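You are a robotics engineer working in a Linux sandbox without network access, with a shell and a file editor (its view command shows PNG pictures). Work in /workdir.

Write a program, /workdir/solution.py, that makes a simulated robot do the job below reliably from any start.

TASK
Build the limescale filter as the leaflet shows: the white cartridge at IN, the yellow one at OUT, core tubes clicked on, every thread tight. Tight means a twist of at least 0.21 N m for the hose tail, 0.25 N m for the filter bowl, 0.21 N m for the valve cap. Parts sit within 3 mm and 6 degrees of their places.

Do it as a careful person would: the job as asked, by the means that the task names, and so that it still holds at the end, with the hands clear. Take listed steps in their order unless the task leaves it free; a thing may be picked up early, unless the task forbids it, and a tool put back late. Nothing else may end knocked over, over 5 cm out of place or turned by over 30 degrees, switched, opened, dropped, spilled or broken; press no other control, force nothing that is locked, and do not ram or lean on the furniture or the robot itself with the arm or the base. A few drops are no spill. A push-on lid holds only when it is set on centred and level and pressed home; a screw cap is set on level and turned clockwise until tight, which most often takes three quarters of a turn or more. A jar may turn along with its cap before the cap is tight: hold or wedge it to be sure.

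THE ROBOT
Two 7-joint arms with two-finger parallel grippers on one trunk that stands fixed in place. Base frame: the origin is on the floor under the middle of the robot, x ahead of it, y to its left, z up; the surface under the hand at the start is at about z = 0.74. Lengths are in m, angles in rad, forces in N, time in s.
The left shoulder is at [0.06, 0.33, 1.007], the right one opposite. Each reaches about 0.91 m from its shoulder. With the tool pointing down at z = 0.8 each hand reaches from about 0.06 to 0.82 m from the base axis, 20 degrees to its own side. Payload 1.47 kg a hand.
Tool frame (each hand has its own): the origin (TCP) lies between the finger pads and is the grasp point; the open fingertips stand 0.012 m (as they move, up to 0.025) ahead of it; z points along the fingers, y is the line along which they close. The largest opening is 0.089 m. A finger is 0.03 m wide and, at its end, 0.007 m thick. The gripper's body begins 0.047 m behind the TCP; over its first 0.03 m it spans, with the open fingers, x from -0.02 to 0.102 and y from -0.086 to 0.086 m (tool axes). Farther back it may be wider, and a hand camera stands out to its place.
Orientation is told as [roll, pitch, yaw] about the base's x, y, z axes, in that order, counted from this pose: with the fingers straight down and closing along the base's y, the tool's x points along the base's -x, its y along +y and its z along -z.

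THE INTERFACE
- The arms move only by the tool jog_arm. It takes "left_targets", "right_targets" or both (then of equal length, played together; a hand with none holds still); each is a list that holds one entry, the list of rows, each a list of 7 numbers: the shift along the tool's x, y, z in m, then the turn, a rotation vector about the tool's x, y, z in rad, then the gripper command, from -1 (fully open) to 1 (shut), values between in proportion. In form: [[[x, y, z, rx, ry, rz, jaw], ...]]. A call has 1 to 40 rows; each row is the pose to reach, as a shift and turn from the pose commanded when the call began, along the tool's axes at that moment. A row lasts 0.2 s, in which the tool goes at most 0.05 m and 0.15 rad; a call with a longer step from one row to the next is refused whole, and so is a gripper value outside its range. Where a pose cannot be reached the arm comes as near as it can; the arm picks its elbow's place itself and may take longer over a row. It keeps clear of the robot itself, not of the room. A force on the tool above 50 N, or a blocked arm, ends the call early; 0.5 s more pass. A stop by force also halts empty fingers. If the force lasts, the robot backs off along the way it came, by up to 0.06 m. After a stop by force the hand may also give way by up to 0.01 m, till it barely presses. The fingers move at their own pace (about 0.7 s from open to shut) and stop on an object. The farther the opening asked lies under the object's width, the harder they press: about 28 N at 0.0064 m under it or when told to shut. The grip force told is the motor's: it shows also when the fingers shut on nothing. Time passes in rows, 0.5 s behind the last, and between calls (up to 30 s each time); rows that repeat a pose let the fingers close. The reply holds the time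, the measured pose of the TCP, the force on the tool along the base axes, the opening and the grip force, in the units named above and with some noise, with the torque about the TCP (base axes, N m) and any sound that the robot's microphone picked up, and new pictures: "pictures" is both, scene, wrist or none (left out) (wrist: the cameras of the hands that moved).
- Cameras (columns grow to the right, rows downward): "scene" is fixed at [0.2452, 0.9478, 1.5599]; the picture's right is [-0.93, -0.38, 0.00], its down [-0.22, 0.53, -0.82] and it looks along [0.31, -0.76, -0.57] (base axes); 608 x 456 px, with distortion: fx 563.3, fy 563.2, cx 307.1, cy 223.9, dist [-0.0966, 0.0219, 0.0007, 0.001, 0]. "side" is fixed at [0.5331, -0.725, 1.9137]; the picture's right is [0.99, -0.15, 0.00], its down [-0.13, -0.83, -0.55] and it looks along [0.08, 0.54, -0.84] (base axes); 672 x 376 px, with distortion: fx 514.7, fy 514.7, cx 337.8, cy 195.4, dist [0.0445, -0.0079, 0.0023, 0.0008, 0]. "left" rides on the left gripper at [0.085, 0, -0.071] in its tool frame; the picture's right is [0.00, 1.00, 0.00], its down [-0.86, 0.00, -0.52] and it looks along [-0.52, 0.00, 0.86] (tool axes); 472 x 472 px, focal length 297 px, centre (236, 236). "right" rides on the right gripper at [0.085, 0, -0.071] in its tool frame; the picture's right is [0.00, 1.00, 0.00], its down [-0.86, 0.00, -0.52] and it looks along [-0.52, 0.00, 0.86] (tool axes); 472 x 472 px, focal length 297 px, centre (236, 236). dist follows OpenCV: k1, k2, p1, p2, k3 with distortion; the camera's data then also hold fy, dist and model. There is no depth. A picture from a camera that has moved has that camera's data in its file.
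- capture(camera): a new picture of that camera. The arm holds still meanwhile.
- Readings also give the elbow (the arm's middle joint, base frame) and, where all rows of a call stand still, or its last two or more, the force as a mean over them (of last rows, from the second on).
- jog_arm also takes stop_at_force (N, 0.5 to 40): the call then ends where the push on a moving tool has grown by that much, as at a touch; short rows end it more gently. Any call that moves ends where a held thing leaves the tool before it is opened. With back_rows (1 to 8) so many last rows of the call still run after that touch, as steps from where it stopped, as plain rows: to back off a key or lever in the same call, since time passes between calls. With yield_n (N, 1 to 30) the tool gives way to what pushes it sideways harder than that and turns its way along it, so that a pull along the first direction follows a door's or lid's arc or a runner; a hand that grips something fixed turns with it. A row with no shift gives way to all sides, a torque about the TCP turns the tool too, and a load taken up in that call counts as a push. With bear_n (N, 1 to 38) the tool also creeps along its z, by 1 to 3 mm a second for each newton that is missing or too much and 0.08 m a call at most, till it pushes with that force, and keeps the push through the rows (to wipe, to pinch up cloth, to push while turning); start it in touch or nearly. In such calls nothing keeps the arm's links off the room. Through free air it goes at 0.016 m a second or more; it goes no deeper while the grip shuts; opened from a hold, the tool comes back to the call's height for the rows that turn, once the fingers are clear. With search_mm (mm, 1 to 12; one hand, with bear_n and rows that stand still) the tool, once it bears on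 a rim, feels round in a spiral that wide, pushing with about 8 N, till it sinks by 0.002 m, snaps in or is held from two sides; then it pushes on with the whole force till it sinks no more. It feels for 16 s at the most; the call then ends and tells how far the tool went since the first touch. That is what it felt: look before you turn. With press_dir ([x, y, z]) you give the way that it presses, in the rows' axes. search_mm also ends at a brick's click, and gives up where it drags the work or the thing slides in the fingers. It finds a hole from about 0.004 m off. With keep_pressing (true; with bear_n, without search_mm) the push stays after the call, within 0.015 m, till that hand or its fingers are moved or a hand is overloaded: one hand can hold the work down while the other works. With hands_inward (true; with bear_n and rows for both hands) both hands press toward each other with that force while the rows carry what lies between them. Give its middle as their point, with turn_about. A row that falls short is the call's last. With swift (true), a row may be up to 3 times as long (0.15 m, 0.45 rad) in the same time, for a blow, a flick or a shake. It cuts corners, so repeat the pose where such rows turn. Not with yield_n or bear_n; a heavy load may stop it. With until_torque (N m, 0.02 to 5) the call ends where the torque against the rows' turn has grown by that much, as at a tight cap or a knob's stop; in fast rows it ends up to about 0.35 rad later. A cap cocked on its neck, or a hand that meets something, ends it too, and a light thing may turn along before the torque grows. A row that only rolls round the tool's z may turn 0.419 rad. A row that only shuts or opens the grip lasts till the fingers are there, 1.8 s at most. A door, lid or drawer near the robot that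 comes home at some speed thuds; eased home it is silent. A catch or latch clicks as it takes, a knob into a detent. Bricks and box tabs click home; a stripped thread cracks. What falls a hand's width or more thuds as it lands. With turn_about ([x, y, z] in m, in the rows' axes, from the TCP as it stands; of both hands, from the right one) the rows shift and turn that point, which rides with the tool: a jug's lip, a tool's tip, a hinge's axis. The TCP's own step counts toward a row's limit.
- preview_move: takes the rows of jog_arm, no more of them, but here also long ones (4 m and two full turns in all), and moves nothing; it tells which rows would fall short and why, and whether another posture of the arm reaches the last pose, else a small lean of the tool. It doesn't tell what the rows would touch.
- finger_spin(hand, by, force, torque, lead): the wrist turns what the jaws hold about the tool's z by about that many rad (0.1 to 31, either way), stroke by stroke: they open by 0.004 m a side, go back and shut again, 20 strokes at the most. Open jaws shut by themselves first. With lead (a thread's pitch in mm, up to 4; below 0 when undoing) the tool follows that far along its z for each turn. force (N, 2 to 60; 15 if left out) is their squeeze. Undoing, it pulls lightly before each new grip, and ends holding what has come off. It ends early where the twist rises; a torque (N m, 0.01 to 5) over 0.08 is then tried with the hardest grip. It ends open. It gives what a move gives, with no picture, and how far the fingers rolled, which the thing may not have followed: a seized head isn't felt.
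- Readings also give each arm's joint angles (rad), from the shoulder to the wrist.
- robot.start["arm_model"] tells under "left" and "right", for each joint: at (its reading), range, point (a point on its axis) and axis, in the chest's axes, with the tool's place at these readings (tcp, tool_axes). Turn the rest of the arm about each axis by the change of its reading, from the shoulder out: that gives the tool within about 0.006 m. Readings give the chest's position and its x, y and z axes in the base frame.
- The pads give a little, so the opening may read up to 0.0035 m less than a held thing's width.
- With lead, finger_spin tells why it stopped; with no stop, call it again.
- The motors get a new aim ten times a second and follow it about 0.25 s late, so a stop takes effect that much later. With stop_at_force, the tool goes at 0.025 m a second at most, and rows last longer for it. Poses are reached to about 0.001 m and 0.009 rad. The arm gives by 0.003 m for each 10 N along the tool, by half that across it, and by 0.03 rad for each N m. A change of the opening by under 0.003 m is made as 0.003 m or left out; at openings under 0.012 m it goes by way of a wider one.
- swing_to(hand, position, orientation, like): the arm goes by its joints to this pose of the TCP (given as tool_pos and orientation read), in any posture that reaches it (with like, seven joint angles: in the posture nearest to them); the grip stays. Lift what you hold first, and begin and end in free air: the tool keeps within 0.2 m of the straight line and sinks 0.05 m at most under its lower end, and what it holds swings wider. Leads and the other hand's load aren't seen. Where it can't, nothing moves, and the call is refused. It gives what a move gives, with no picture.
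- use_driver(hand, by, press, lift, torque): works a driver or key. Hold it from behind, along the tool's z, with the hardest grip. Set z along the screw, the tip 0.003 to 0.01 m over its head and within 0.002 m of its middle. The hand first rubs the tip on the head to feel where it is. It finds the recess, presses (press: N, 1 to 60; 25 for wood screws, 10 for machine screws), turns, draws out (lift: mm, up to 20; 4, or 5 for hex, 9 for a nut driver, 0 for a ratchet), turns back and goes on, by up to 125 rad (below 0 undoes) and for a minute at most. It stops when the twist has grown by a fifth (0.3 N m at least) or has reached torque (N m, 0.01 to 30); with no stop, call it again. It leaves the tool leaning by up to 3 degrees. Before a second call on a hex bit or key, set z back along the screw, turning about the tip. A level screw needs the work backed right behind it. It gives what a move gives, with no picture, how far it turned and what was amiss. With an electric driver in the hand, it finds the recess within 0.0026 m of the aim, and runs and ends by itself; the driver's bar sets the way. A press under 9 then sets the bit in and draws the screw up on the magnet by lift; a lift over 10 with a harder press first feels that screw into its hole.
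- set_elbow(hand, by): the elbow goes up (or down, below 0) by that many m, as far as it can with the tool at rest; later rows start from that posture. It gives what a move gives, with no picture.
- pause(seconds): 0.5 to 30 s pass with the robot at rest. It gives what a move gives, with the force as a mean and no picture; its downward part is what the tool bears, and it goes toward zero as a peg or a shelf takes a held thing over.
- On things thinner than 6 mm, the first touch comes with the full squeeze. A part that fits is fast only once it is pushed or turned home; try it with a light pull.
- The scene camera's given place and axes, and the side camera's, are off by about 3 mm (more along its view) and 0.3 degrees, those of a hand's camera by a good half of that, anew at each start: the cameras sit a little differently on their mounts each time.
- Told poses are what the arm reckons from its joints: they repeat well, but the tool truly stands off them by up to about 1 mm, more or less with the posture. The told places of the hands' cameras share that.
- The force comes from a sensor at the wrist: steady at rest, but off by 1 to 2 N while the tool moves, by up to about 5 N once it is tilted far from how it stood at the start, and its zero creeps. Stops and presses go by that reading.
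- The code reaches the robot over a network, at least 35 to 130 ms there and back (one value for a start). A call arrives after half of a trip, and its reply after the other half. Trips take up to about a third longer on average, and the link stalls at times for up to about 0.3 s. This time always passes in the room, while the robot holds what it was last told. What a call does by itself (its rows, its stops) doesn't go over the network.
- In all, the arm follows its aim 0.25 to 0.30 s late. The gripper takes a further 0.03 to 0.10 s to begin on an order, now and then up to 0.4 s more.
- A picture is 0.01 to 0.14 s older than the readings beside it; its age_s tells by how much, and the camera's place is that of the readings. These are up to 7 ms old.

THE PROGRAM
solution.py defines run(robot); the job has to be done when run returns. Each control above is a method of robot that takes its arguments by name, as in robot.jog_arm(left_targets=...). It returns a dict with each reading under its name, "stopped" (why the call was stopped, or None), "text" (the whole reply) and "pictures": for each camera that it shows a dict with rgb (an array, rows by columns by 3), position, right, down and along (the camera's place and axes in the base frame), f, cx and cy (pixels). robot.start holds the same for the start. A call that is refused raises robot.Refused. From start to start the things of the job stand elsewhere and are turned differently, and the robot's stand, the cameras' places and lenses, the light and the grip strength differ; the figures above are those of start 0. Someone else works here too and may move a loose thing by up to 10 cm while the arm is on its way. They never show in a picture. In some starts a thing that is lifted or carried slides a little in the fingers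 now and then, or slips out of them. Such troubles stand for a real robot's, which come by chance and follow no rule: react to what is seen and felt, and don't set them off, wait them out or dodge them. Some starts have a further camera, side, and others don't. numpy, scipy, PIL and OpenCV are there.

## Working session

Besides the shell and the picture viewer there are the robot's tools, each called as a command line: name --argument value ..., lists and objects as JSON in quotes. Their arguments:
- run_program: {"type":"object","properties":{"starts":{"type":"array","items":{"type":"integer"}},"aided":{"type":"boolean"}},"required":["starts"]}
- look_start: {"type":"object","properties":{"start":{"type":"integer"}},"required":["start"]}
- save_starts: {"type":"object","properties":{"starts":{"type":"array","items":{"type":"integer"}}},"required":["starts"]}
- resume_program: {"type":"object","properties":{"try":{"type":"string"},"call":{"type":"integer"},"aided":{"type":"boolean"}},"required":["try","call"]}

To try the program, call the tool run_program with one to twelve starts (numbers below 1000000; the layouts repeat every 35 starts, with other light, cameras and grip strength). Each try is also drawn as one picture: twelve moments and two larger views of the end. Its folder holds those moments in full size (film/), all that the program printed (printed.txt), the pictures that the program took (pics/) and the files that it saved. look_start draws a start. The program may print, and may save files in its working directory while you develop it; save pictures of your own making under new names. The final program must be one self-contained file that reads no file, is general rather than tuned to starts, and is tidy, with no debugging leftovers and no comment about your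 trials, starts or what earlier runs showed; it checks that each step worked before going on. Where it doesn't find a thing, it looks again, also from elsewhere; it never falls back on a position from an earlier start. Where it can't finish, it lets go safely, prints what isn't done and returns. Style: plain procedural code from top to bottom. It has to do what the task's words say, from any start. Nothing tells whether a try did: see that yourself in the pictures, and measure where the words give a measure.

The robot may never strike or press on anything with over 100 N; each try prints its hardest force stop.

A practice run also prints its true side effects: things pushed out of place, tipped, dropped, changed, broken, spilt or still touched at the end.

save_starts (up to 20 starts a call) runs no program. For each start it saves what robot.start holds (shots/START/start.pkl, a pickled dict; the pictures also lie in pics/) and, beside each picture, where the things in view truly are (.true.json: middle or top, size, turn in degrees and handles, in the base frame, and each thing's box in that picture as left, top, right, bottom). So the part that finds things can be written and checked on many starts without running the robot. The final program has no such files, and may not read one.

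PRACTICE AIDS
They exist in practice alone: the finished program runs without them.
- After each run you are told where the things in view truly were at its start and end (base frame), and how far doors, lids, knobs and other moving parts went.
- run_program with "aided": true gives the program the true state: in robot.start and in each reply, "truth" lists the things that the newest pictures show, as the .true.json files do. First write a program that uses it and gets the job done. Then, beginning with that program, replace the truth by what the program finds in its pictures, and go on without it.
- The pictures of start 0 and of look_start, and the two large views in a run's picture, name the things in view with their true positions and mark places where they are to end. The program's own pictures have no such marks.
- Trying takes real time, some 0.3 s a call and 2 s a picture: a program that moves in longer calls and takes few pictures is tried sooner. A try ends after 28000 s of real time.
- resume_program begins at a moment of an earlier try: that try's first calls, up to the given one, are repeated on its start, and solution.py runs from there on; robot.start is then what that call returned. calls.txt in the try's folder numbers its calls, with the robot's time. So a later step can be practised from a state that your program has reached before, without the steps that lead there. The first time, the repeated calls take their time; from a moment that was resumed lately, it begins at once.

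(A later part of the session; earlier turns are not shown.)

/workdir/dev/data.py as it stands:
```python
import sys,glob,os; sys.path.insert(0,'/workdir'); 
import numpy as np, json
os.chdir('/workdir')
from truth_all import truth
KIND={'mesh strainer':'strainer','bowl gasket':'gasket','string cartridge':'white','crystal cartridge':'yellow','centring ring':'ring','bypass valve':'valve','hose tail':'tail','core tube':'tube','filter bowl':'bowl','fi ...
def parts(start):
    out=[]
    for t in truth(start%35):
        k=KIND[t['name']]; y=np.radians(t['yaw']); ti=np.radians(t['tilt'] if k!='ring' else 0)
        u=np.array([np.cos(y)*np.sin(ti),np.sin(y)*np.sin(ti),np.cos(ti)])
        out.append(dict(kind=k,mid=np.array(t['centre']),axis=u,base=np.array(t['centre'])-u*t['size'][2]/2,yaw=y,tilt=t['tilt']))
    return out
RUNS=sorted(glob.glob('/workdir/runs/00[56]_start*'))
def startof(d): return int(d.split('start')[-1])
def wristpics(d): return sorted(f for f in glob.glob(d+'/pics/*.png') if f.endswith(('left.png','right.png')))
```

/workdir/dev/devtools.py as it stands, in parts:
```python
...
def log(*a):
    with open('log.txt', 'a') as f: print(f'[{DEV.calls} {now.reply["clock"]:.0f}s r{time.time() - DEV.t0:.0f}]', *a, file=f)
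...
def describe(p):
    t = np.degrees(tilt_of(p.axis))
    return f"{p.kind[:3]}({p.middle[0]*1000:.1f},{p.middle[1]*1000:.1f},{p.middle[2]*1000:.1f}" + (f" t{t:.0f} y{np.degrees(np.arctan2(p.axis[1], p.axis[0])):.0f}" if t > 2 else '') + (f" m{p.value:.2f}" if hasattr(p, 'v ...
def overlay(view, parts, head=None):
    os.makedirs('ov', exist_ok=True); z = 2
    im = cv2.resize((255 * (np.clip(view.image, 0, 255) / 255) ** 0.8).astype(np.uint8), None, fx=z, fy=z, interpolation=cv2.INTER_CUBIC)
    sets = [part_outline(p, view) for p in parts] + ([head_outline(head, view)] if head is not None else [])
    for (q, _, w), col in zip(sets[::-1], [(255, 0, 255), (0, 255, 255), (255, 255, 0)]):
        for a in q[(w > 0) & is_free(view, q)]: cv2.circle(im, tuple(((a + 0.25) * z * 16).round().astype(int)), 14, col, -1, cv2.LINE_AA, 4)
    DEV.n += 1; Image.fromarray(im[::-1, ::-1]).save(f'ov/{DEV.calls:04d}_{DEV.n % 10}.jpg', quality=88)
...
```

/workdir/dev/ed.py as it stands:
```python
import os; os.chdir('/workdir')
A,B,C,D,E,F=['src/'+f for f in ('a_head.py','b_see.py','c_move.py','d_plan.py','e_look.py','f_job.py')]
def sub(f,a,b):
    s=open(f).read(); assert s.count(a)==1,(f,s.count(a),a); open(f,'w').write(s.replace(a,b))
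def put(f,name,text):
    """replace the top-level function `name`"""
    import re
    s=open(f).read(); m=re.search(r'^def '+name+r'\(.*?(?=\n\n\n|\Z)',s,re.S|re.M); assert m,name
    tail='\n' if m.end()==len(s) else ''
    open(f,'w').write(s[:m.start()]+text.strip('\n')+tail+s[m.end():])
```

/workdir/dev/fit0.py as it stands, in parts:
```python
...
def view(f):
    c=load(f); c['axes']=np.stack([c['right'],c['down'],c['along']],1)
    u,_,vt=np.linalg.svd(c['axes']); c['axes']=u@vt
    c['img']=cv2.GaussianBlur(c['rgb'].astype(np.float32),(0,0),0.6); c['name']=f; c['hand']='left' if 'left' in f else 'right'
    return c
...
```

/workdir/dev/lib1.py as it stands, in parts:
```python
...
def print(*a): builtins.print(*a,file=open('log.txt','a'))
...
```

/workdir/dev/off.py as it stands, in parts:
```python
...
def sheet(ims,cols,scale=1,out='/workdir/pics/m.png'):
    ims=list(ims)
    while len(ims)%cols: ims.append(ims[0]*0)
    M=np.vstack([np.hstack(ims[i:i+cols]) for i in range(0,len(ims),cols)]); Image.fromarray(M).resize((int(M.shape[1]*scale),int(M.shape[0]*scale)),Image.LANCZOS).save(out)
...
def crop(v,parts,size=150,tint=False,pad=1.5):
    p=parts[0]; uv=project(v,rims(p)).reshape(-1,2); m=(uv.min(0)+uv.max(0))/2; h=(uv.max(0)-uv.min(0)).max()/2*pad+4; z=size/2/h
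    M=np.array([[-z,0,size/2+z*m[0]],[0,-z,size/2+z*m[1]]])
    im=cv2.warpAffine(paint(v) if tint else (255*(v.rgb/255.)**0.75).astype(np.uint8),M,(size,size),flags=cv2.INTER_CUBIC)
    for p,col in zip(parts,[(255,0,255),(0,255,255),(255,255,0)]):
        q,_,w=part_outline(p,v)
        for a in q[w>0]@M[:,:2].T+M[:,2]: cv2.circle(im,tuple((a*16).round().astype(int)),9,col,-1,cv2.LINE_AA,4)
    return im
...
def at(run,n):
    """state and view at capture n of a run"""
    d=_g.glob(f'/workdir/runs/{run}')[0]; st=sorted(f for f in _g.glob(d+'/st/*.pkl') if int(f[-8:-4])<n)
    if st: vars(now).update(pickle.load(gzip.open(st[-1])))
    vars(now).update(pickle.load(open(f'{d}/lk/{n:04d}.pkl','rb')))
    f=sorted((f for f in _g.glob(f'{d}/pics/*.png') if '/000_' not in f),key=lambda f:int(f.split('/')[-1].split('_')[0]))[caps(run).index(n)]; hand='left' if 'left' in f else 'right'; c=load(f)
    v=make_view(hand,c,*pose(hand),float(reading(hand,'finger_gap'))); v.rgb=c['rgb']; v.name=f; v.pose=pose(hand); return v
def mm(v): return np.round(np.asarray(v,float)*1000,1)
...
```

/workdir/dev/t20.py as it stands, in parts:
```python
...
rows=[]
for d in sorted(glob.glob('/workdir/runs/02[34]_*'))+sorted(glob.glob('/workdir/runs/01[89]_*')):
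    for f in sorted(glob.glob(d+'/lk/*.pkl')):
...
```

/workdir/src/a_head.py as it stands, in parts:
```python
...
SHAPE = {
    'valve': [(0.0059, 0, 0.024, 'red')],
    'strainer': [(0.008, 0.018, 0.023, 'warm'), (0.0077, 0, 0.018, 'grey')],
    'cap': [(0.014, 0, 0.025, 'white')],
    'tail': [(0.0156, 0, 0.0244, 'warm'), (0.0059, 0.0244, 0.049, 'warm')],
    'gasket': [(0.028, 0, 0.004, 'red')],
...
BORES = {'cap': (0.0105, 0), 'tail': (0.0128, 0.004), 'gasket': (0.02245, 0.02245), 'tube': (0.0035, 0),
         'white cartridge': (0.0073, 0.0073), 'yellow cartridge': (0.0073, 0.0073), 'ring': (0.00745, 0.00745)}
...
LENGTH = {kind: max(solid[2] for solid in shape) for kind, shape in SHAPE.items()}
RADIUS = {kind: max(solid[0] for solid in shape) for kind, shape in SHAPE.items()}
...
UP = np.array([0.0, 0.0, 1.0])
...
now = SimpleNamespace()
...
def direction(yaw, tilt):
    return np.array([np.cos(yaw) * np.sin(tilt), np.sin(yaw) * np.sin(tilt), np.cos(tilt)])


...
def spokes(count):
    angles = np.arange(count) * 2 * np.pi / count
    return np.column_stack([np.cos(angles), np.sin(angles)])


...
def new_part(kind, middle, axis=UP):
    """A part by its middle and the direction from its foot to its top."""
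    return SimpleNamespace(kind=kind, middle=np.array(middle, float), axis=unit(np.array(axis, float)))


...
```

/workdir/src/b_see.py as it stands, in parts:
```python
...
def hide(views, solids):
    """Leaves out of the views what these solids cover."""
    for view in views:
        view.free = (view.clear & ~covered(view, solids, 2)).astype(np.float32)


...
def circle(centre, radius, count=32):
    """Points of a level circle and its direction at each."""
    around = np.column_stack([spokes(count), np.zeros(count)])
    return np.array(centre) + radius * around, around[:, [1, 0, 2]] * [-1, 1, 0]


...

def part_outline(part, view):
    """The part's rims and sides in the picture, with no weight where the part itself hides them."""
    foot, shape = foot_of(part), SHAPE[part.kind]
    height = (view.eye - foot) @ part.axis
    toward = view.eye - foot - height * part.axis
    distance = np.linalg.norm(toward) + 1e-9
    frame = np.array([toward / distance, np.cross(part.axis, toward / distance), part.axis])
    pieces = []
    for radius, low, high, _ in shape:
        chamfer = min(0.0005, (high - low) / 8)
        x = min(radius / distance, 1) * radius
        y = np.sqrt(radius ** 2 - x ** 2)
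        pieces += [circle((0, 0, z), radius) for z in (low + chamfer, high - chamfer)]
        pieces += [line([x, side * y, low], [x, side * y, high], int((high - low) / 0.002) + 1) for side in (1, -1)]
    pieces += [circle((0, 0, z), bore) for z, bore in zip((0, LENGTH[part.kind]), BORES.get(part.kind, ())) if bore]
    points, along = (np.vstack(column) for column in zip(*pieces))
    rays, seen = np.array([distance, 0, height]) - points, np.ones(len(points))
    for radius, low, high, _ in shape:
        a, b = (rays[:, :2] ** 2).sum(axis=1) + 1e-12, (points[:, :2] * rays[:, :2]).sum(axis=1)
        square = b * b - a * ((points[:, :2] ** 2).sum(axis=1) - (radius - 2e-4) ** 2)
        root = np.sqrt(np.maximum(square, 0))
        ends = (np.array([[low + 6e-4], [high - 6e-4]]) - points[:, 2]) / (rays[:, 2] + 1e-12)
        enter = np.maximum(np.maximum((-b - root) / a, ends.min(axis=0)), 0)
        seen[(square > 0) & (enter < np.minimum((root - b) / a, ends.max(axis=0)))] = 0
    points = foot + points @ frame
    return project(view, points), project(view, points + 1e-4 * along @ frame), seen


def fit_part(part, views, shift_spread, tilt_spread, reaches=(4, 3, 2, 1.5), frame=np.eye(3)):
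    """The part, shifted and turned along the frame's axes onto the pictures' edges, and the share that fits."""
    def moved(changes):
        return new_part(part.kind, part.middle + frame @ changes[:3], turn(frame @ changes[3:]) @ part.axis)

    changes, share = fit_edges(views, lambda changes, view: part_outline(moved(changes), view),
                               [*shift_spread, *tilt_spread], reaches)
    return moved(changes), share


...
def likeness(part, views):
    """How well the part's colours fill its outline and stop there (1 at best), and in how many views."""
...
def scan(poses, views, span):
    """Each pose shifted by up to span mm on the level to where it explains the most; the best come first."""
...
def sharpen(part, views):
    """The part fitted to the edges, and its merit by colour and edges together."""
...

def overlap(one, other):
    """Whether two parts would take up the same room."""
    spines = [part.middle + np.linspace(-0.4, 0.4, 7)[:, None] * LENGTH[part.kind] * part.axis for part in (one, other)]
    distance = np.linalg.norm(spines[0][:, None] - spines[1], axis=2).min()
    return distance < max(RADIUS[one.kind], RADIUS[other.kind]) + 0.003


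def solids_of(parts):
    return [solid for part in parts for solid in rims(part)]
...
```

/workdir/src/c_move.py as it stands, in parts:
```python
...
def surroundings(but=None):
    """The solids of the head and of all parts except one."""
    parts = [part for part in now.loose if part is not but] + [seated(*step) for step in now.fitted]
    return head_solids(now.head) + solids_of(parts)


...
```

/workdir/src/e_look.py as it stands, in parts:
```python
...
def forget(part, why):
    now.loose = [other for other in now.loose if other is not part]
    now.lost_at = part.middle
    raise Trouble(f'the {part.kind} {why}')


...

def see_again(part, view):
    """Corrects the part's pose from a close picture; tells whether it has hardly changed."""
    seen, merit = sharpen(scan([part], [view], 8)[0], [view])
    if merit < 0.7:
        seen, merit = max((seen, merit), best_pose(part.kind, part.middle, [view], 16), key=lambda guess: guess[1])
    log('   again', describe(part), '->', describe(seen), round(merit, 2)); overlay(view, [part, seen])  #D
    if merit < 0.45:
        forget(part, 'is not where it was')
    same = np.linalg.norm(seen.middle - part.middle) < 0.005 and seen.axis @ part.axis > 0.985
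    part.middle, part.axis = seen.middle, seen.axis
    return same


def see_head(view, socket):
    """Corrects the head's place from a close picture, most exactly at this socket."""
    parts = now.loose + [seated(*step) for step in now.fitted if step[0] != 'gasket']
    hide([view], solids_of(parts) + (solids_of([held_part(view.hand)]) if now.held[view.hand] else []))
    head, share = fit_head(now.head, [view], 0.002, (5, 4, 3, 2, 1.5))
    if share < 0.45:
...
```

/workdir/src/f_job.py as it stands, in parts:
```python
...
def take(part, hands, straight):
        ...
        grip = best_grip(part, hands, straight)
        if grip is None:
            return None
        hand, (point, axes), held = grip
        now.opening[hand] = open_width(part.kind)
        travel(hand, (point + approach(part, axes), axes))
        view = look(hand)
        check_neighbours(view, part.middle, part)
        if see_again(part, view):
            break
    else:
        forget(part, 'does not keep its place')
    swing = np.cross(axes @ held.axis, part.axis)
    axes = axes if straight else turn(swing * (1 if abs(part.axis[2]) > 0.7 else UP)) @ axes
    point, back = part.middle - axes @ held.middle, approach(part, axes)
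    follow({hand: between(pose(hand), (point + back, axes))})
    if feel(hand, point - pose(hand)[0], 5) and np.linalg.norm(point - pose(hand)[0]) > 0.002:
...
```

View /workdir/pics/m.png

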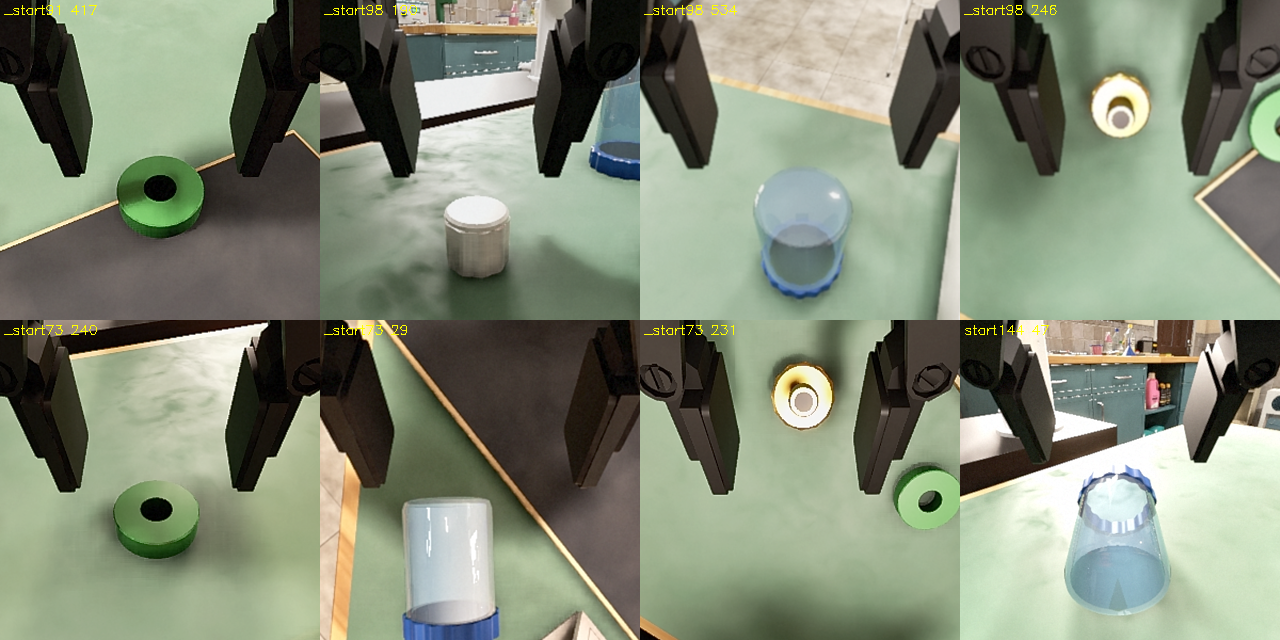

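```bash
cd /workdir/dev; cat > t21.py <<'E'
from off import *
import re
ims=[]
def case(run,n):
    v=at(run,n); line=[l for l in open(f'/workdir/runs/{run}/log.txt') if l.startswith(f'[{n} ') and ' again ' in l][0]
    m=re.search(r'again (\w+)\(([-\d.]+),([-\d.]+),([-\d.]+)',line); c=np.array([float(x) for x in m.groups()[1:]])/1000
    part=min((p for p in now.loose if p.kind[:3]==m[1]),key=lambda p:np.linalg.norm(p.middle-c))
    return v,part,line
if __name__=='__main__':
  for run,n in [('024_start91',417),('024_start98',190),('024_start98',534),('024_start98',246),('023_start73',240),('019_start73',231),('018_start144',47),('018_start144',88)]:
    v,part,line=case(run,n)
    a=scan([part],[v],8)[0]; seen,merit=sharpen(a,[v]); b,sh=fit_part(part,[v],[.002,.002,.0002],[.002]*3,(8,6,4,3,2,1.5))
    print(run,n,mm(a.middle-part.middle),mm(seen.middle-part.middle),round(merit,2),np.round(likeness(seen,[v]),2),'| edges only',mm(b.middle-part.middle),round(sh,2),np.round(likeness(b,[v]),2))
    ims+=[crop(v,[seen,b],300,pad=2.2),crop(v,[seen],300,tint=True,pad=2.2)]
  sheet(ims,4)
E
python3 t21.py
```

```text
024_start91 417 [-6.  3.  0.] [-5.7  3.3  0.3] 0.43 [0.32 1.  ] | edges only [-1.3  0.5  0.1] 0.96 [0.35 1.  ]
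024_start98 190 [-5.  8.  0.] [-4.5  6.7 -0. ] 0.34 [0.21 1.  ] | edges only [ 1.6 -1.1  0.1] 0.68 [0.22 1.  ]
024_start98 534 [ 2. -4.  0.] [ 1.7 -2.2 -0. ] 0.66 [0.54 1.  ] | edges only [0.1 2.6 0. ] 0.4 [0.63 1.  ]
024_start98 246 [-2.  2.  0.] [-0.8  1.1  0. ] 0.69 [0.46 1.  ] | edges only [-0.8  1.1 -0. ] 0.46 [0.45 1.  ]
023_start73 240 [-6.  4.  0.] [-6.1  2.4  0. ] 0.57 [0.43 1.  ] | edges only [ 0.9 -0.3 -0.1] 0.86 [0.45 1.  ]
019_start73 231 [8. 7. 0.] [8.6 6.  0. ] 0.48 [0.25 1.  ] | edges only [ 0.3  2.8 -0. ] 0.3 [-0.02  1.  ]
018_start144 47 [-8.  1.  0.] [-6.7 -0.2 -0.1] 0.55 [0.39 1.  ] | edges only [-3.   0.2 -0.2] 0.59 [0.43 1.  ]
018_start144 88 [-2.  6.  0.] [-1.6  4.7  0. ] 0.69 [0.44 1.  ] | edges only [-1.1  2.9 -0. ] 0.45 [0.3 1. ]
```

View /workdir/pics/m.png

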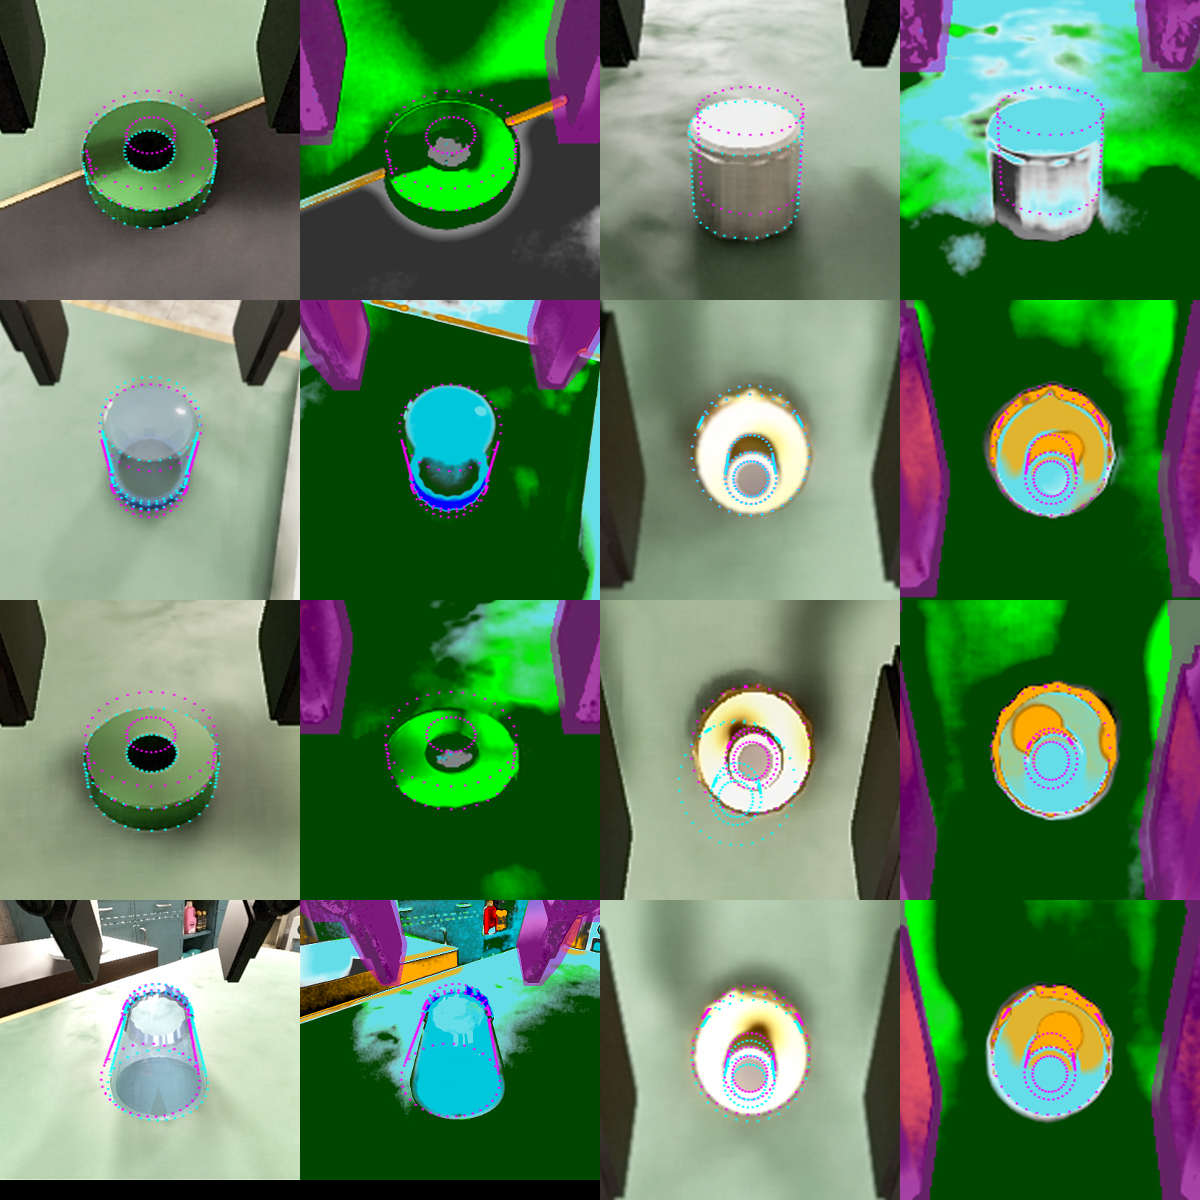

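```bash
cd /workdir/dev; cat > e40.py <<'E'
from ed import *
put(B,'overlap','''
def overlap(one, other):
    """Whether two parts would take up the same room."""
    spines = [part.middle + np.linspace(-1, 1, 7)[:, None] * max(LENGTH[part.kind] / 2 - RADIUS[part.kind], 0) * part.axis
              for part in (one, other)]
    distance = np.linalg.norm(spines[0][:, None] - spines[1], axis=2).min()
    return distance < max(RADIUS[one.kind], RADIUS[other.kind]) + 0.003
''')
put(E,'see_again','''
def see_again(part, view):
    """Corrects the part's pose from a close picture; tells whether it has hardly changed."""
    distance = np.linalg.norm(part.middle - view.eye)
    hide([view], [solid for solid in surroundings(part)[2:] if np.linalg.norm(solid.mean(axis=0) - view.eye) < distance])
    if likeness(part, [view])[1] < 0.2:
        log('   hidden', describe(part))  #D
        return True
    starts = [new_part(part.kind, part.middle + [x, y, 0], part.axis) for x, y in 0.004 * spokes(6)]
    seen, merit = max((sharpen(start, [view]) for start in [part, scan([part], [view], 10)[0], *starts]),
                      key=lambda guess: guess[1])
    log('   again', describe(part), '->', describe(seen), round(merit, 2)); overlay(view, [part, seen])  #D
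    if merit < 0.45:
        forget(part, 'is not where it was')
    same = np.linalg.norm(seen.middle - part.middle) < 0.005 and seen.axis @ part.axis > 0.985
    part.middle, part.axis = seen.middle, seen.axis
    return same
''')
E
python3 e40.py; cat > t22.py <<'E'
from t21 import *
import glob
ims=[]; res=[]
for d in sorted(glob.glob('/workdir/runs/01[89]_*')+glob.glob('/workdir/runs/02[34]_*')):
    run=d.split('/')[-1]
    for l in open(d+'/log.txt'):
        if ' again ' not in l: continue
        n=int(l[1:].split()[0])
        try: v,part,line=case(run,n)
        except Exception as e: continue
        m=re.search(r'-> \w+\(([-\d.]+),([-\d.]+),([-\d.]+)( t(\d+) y(-?\d+))?.* ([-\d.]+)$',line.strip()); old=new_part(part.kind,np.array([float(x) for x in m.groups()[:3]])/1000,direction(*np.radians([float(m[6]),float(m[5])])) if m[4] else UP); om=float(m[7])
        prior=part.middle.copy()
        try: see_again(part,v); ok=1
        except Trouble: ok=0
        mer=sharpen(part,[v])[1]; dd=np.linalg.norm(part.middle-old.middle); res.append((part.kind,mer,om,dd))
        if dd>0.0015 or not ok:
            print(len(ims),run,n,part.kind,'old',om,'new',round(mer,2),ok,'diff',mm(part.middle-old.middle),'from prior',mm(part.middle-prior),flush=True); im=crop(v,[old,part],210,pad=1.6); cv2.putText(im,str(len(ims)),(4,14),0,0.5,(255,255,0),1); ims.append(im)
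print(len(res)); sheet(ims,6)
for k in SHAPE: print(k,np.round(sorted(r[1] for r in res if r[0]==k)[:8],2))
E
time python3 t22.py
```

```text
0 018_start142 46 bowl old 0.96 new 1.0 1 diff [-1.8 -4.  -0.1] from prior [ 1.1  1.7 -0.2]
1 018_start142 49 bowl old 0.98 new 1.04 1 diff [-1.4 -3.4 -0.1] from prior [-1.4 -3.5 -0.2]
2 018_start144 42 bowl old 0.95 new 1.04 1 diff [ 1.2 -1.4 -0. ] from prior [ 1.2 -0.2 -0. ]
3 018_start144 47 bowl old 0.64 new 0.74 1 diff [ 1.7 -1.  -1.8] from prior [-3.1  0.2 -0.3]
4 019_start59 42 bowl old 0.76 new 0.96 1 diff [-0.7  4.3  0.1] from prior [1.6 1.8 0.1]
5 019_start73 29 bowl old 0.24 new -0.01 0 diff [-20.7 -20.2  -5.9] from prior [0. 0. 0.]
6 019_start73 50 bowl old 0.71 new 0.87 1 diff [-3.5  5.8 -0.3] from prior [-2.   0.8 -0.2]
7 019_start73 154 tail old 0.9 new 1.02 1 diff [0.5 3.9 0. ] from prior [-0.2  3.3  0. ]
8 019_start73 231 tail old 0.5 new 0.58 1 diff [0.3 1.8 0. ] from prior [9.8 7.1 0. ]
9 019_start93 30 bowl old 0.79 new 0.89 1 diff [ 2.3 -3.4 -0. ] from prior [ 0.9 -0.3 -0. ]
10 019_start93 41 bowl old 0.84 new 0.2 0 diff [20.7 10.7  4.2] from prior [0. 0. 0.]
11 019_start93 45 bowl old 1.17 new 1.17 1 diff [-1.9 -0.5  0.8] from prior [-2.7 -0.8 -1. ]
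12 019_start93 57 bowl old 0.58 new 0.87 1 diff [-1.9  9.6 -0.1] from prior [ 1.6  3.1 -0.1]
13 019_start93 63 bowl old 0.81 new 0.83 1 diff [ 2.1 -4.2  0.2] from prior [-0.3 -1.  -0. ]
14 019_start93 78 bowl old 0.85 new 0.87 1 diff [ 1.  -2.1 -0. ] from prior [-1.2 -2.8 -0. ]
15 019_start93 150 cap old 0.7 new 0.89 1 diff [-2.4  0.4 -0.1] from prior [-1.1 -0.  -0.1]
16 019_start93 313 tail old 0.94 new 1.1 1 diff [ 1.  -3.  -0.1] from prior [-1.6 -0.3 -0. ]
17 023_start73 47 bowl old 0.82 new 0.93 1 diff [-2.7  4.3  0. ] from prior [-0.8 -0.5 -0.1]
18 023_start73 240 ring old 0.57 new 0.88 1 diff [ 7.  -2.6 -0.1] from prior [ 0.9 -0.3 -0.1]
19 023_start93 59 bowl old 1.18 new 1.2 1 diff [-1.6 -0.4  1.1] from prior [-3.8 -1.3 -0.9]
20 023_start93 71 bowl old 0.84 new 1.01 1 diff [-2.4  3.4 -0.1] from prior [ 0.6  2.9 -0.1]
21 023_start93 90 bowl old 0.89 new 0.95 1 diff [ 0.7  3.5 -0.1] from prior [-2.1  2.6 -0.2]
22 023_start93 319 bowl old 0.8 new 0.96 1 diff [-2.1 -0.3  0. ] from prior [ 0.4  3.7 -0. ]
23 023_start93 371 bowl old 0.73 new 0.87 1 diff [-2.8  0.5 -0. ] from prior [-4.3  2.6 -0. ]
24 024_start102 40 bowl old 0.72 new 0.74 1 diff [ 4.  -0.1  1.5] from prior [-4.7 -0.3  0.2]
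25 024_start102 132 cap old 0.01 new 0.01 0 diff [ 4.4  5.2 -0. ] from prior [0. 0. 0.]
26 024_start102 195 tail old 0.13 new 0.13 0 diff [ 4.5 -7.1  0. ] from prior [0. 0. 0.]
27 024_start102 227 tail old 0.53 new 0.25 0 diff [  8.7 -23.3   0. ] from prior [0. 0. 0.]
28 024_start102 262 tail old 0.89 new 1.08 1 diff [ 3.  -6.8  0. ] from prior [ 1.7 -2.   0. ]
29 024_start91 195 tail old 0.95 new 1.03 1 diff [-1.2  0.8 -1.3] from prior [-2.1  3.3 -0.2]
30 024_start91 417 ring old 0.43 new 0.83 1 diff [ 4.8 -3.   0.2] from prior [-0.9  0.3  0.5]
31 024_start98 190 cap old 0.34 new 0.56 1 diff [ 6.  -7.7  0.1] from prior [ 1.6 -1.1  0.1]
32 024_start98 534 bowl old 0.66 new 0.83 1 diff [-1.6  5.  -0. ] from prior [0.1 2.7 0. ]
33 024_start98 579 bowl old 0.71 new 0.82 1 diff [-2.4  3.3  0. ] from prior [-1.1  0.5  0. ]
286
valve [0.71 1.   1.02 1.03 1.05 1.06 1.07 1.09]
strainer [0.89 0.9  0.92 0.92 0.94 0.99 1.   1.  ]
cap [0.01 0.56 0.6  0.66 0.76 0.77 0.77 0.89]
tail [0.13 0.25 0.58 0.61 0.69 0.69 0.77 0.78]
gasket [0.8  1.01 1.06 1.06 1.09 1.09 1.1  1.1 ]
tube [1.01 1.09 1.16 1.17 1.18 1.23 1.24 1.25]
white cartridge [1.05 1.08 1.18 1.23 1.26 1.26 1.27 1.27]
yellow cartridge [1.02 1.03 1.16 1.17 1.18 1.19 1.22 1.24]
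ring [0.73 0.83 0.84 0.88 0.91 0.91 0.93 0.97]
bowl [-0.01  0.2   0.67  0.74  0.74  0.82  0.83  0.83]
real	0m58.289s
user	0m57.440s
sys	0m0.533s
```

View /workdir/pics/m.png

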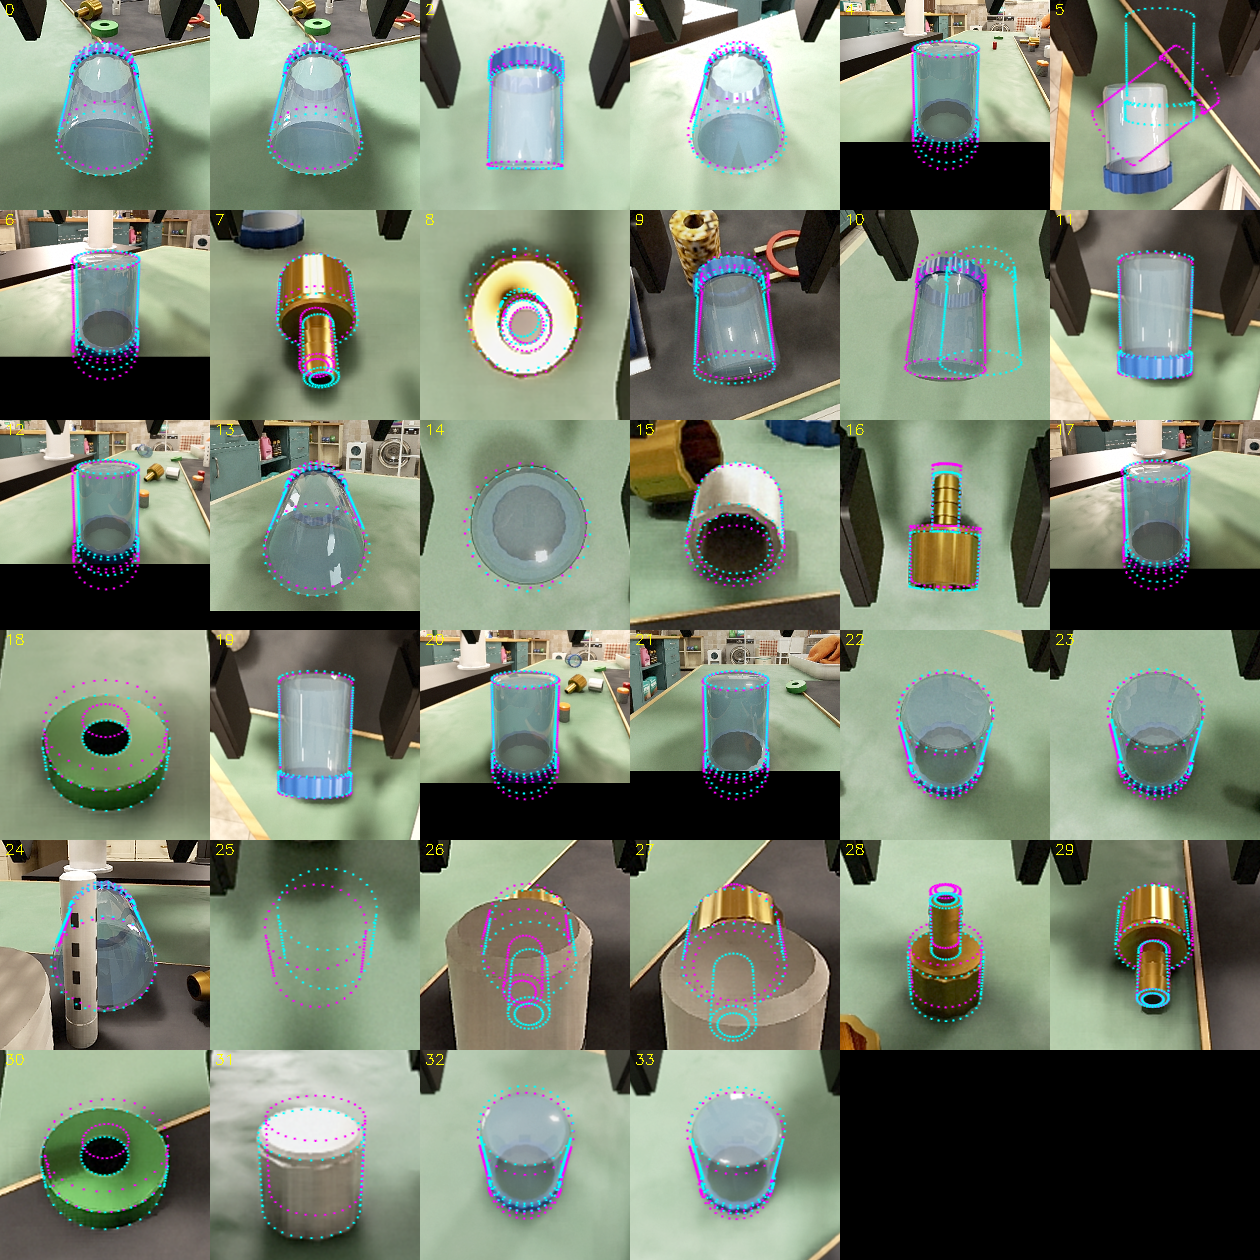

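```bash
cd /workdir/dev; cat > t23.py <<'E'
from t21 import *
import glob, off
C=[]
for d in sorted(glob.glob('/workdir/runs/01[89]_*')+glob.glob('/workdir/runs/02[34]_*')):
    run=d.split('/')[-1]
    for l in open(d+'/log.txt'):
        if ' again bow' not in l: continue
        n=int(l[1:].split()[0])
        try: v,part,line=case(run,n); see_again(part,v); C.append((v,part))
        except Exception as e: continue
print(len(C))
src=SRC[SRC.index('def part_outline'):SRC.index('def fit_part')]
def test(dr,dz,rc,rg,bore=0):
    off.SHAPE['bowl'][:]=[(rg,0.014,0.079,'glass'),(rc,0,0.014,'blue')]
    s=src.replace("pieces += [circle((0, 0, z), radius) for z in (low + chamfer, high - chamfer)]",f"pieces += [circle((0,0,low+chamfer),radius), circle((0,0,high-({dz} if high>0.07 else chamfer)),radius-({dr} if high>0.07 else 0))]")
    exec(s,off.__dict__)
    if bore: off.BORES['bowl']=(bore,0)
    else: off.BORES.pop('bowl',None)
    sh=[off.fit_part(p,[v],[.002,.002,.0002],[0.002 if p.axis[2]>.9 else .1]*3)[1] for v,p in C]
    print(dr,dz,rc,rg,bore,np.mean(sh).round(3),flush=True)
for dr,dz in (0,.0005),(0,.0015),(0,.0025),(.0005,.001),(.001,.001),(.0005,.002),(.001,.002),(.0015,.0005): test(dr,dz,.0275,.026)
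for rc,rg in (.027,.026),(.0265,.026),(.0275,.0256),(.027,.0256): test(.0005,.0015,rc,rg)
for b in .021,.022,.0225,.023,.024: test(.0005,.0015,.027,.0258,b)
E
time python3 t23.py
```

```text
51
0 0.0005 0.0275 0.026 0 0.586
0 0.0015 0.0275 0.026 0 0.623
0 0.0025 0.0275 0.026 0 0.635
0.0005 0.001 0.0275 0.026 0 0.639
0.001 0.001 0.0275 0.026 0 0.639
0.0005 0.002 0.0275 0.026 0 0.639
0.001 0.002 0.0275 0.026 0 0.639
0.0015 0.0005 0.0275 0.026 0 0.662
0.0005 0.0015 0.027 0.026 0 0.596
0.0005 0.0015 0.0265 0.026 0 0.595
0.0005 0.0015 0.0275 0.0256 0 0.626
0.0005 0.0015 0.027 0.0256 0 0.607
0.0005 0.0015 0.027 0.0258 0.021 0.606
0.0005 0.0015 0.027 0.0258 0.022 0.606
0.0005 0.0015 0.027 0.0258 0.0225 0.607
0.0005 0.0015 0.027 0.0258 0.023 0.607
0.0005 0.0015 0.027 0.0258 0.024 0.608
real	0m16.418s
user	0m16.081s
sys	0m0.548s
```

```bash
cd /workdir/dev; cat > t24.py <<'E'
exec(open('t23.py').read().split("src=SRC")[0])
def test(shape):
    off.SHAPE['bowl'][:]=shape
    R=[off.fit_part(p,[v],[.002,.002,.0002],[0.002 if p.axis[2]>.9 else .1]*3) for v,p in C]
    print(shape,np.mean([r[1] for r in R]).round(3),np.mean([likeness(r[0],[c[0]])[0] for r,c in zip(R,C)]).round(3),flush=True)
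col=(0.0275,0,0.014,'blue')
test([(0.026,0.014,0.079,'glass'),col])
for r,z in (.0245,.076),(.024,.076),(.0235,.076),(.024,.077),(.023,.077),(.024,.075):
    test([(0.026,0.014,z,'glass'),col,(r,z,0.079,'glass')])
for H in .0785,.078,.0775,.077: test([(0.026,0.014,H,'glass'),col])
for h in .012,.013,.015: test([(0.026,h,0.078,'glass'),(0.0275,0,h,'blue')])
E
time python3 t24.py
```

```text
51
[(0.026, 0.014, 0.079, 'glass'), (0.0275, 0, 0.014, 'blue')] 0.586 0.688
[(0.026, 0.014, 0.076, 'glass'), (0.0275, 0, 0.014, 'blue'), (0.0245, 0.076, 0.079, 'glass')] 0.564 0.667
[(0.026, 0.014, 0.076, 'glass'), (0.0275, 0, 0.014, 'blue'), (0.024, 0.076, 0.079, 'glass')] 0.571 0.67
[(0.026, 0.014, 0.076, 'glass'), (0.0275, 0, 0.014, 'blue'), (0.0235, 0.076, 0.079, 'glass')] 0.568 0.671
[(0.026, 0.014, 0.077, 'glass'), (0.0275, 0, 0.014, 'blue'), (0.024, 0.077, 0.079, 'glass')] 0.561 0.664
[(0.026, 0.014, 0.077, 'glass'), (0.0275, 0, 0.014, 'blue'), (0.023, 0.077, 0.079, 'glass')] 0.556 0.669
[(0.026, 0.014, 0.075, 'glass'), (0.0275, 0, 0.014, 'blue'), (0.024, 0.075, 0.079, 'glass')] 0.58 0.668
[(0.026, 0.014, 0.0785, 'glass'), (0.0275, 0, 0.014, 'blue')] 0.591 0.691
[(0.026, 0.014, 0.078, 'glass'), (0.0275, 0, 0.014, 'blue')] 0.597 0.694
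[(0.026, 0.014, 0.0775, 'glass'), (0.0275, 0, 0.014, 'blue')] 0.602 0.696
[(0.026, 0.014, 0.077, 'glass'), (0.0275, 0, 0.014, 'blue')] 0.596 0.697
[(0.026, 0.012, 0.078, 'glass'), (0.0275, 0, 0.012, 'blue')] 0.576 0.691
[(0.026, 0.013, 0.078, 'glass'), (0.0275, 0, 0.013, 'blue')] 0.589 0.691
[(0.026, 0.015, 0.078, 'glass'), (0.0275, 0, 0.015, 'blue')] 0.585 0.693
real	0m21.286s
user	0m20.818s
sys	0m0.688s
```

```bash
cd /workdir/dev; cat > t25.py <<'E'
from t21 import *
import glob, off
C=[]
for d in sorted(glob.glob('/workdir/runs/01[89]_*')+glob.glob('/workdir/runs/02[34]_*')):
    run=d.split('/')[-1]
    for l in open(d+'/log.txt'):
        if ' again ' not in l or ' again gas' in l: continue
        n=int(l[1:].split()[0])
        try: v,part,line=case(run,n); see_again(part,v); C.append((v,part))
        except Exception as e: continue
src=SRC[SRC.index('def part_outline'):SRC.index('def fit_part')]
for dr in 0,.0005,.001,.0015,.002,.0025:
    s=src.replace("pieces += [circle((0, 0, z), radius) for z in (low + chamfer, high - chamfer)]",f"pieces += [circle((0,0,low+chamfer),radius), circle((0,0,high-chamfer),radius-({dr} if high==LENGTH[part.kind] else 0))]")
    exec(s,off.__dict__)
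    print(dr,[(k[:3],np.mean([off.fit_part(p,[v],[.002,.002,.0002],[0.002 if p.axis[2]>.9 else .1]*3)[1] for v,p in C if p.kind==k]).round(2).item()) for k in SHAPE if k!='gasket'],flush=True)
E
time python3 t25.py
```

```text
0 [('val', 0.76), ('str', 0.78), ('cap', 0.73), ('tai', 0.59), ('tub', 0.89), ('whi', 0.88), ('yel', 0.81), ('rin', 0.79), ('bow', 0.59)]
0.0005 [('val', 0.71), ('str', 0.67), ('cap', 0.73), ('tai', 0.57), ('tub', 0.8), ('whi', 0.79), ('yel', 0.73), ('rin', 0.71), ('bow', 0.6)]
0.001 [('val', 0.78), ('str', 0.65), ('cap', 0.66), ('tai', 0.55), ('tub', 0.81), ('whi', 0.76), ('yel', 0.7), ('rin', 0.66), ('bow', 0.65)]
0.0015 [('val', 0.69), ('str', 0.67), ('cap', 0.61), ('tai', 0.57), ('tub', 0.78), ('whi', 0.73), ('yel', 0.71), ('rin', 0.56), ('bow', 0.66)]
0.002 [('val', 0.62), ('str', 0.6), ('cap', 0.61), ('tai', 0.6), ('tub', 0.73), ('whi', 0.72), ('yel', 0.72), ('rin', 0.53), ('bow', 0.64)]
0.0025 [('val', 0.6), ('str', 0.56), ('cap', 0.59), ('tai', 0.55), ('tub', 0.7), ('whi', 0.72), ('yel', 0.72), ('rin', 0.54), ('bow', 0.65)]
real	0m51.919s
user	0m48.252s
sys	0m3.965s
```

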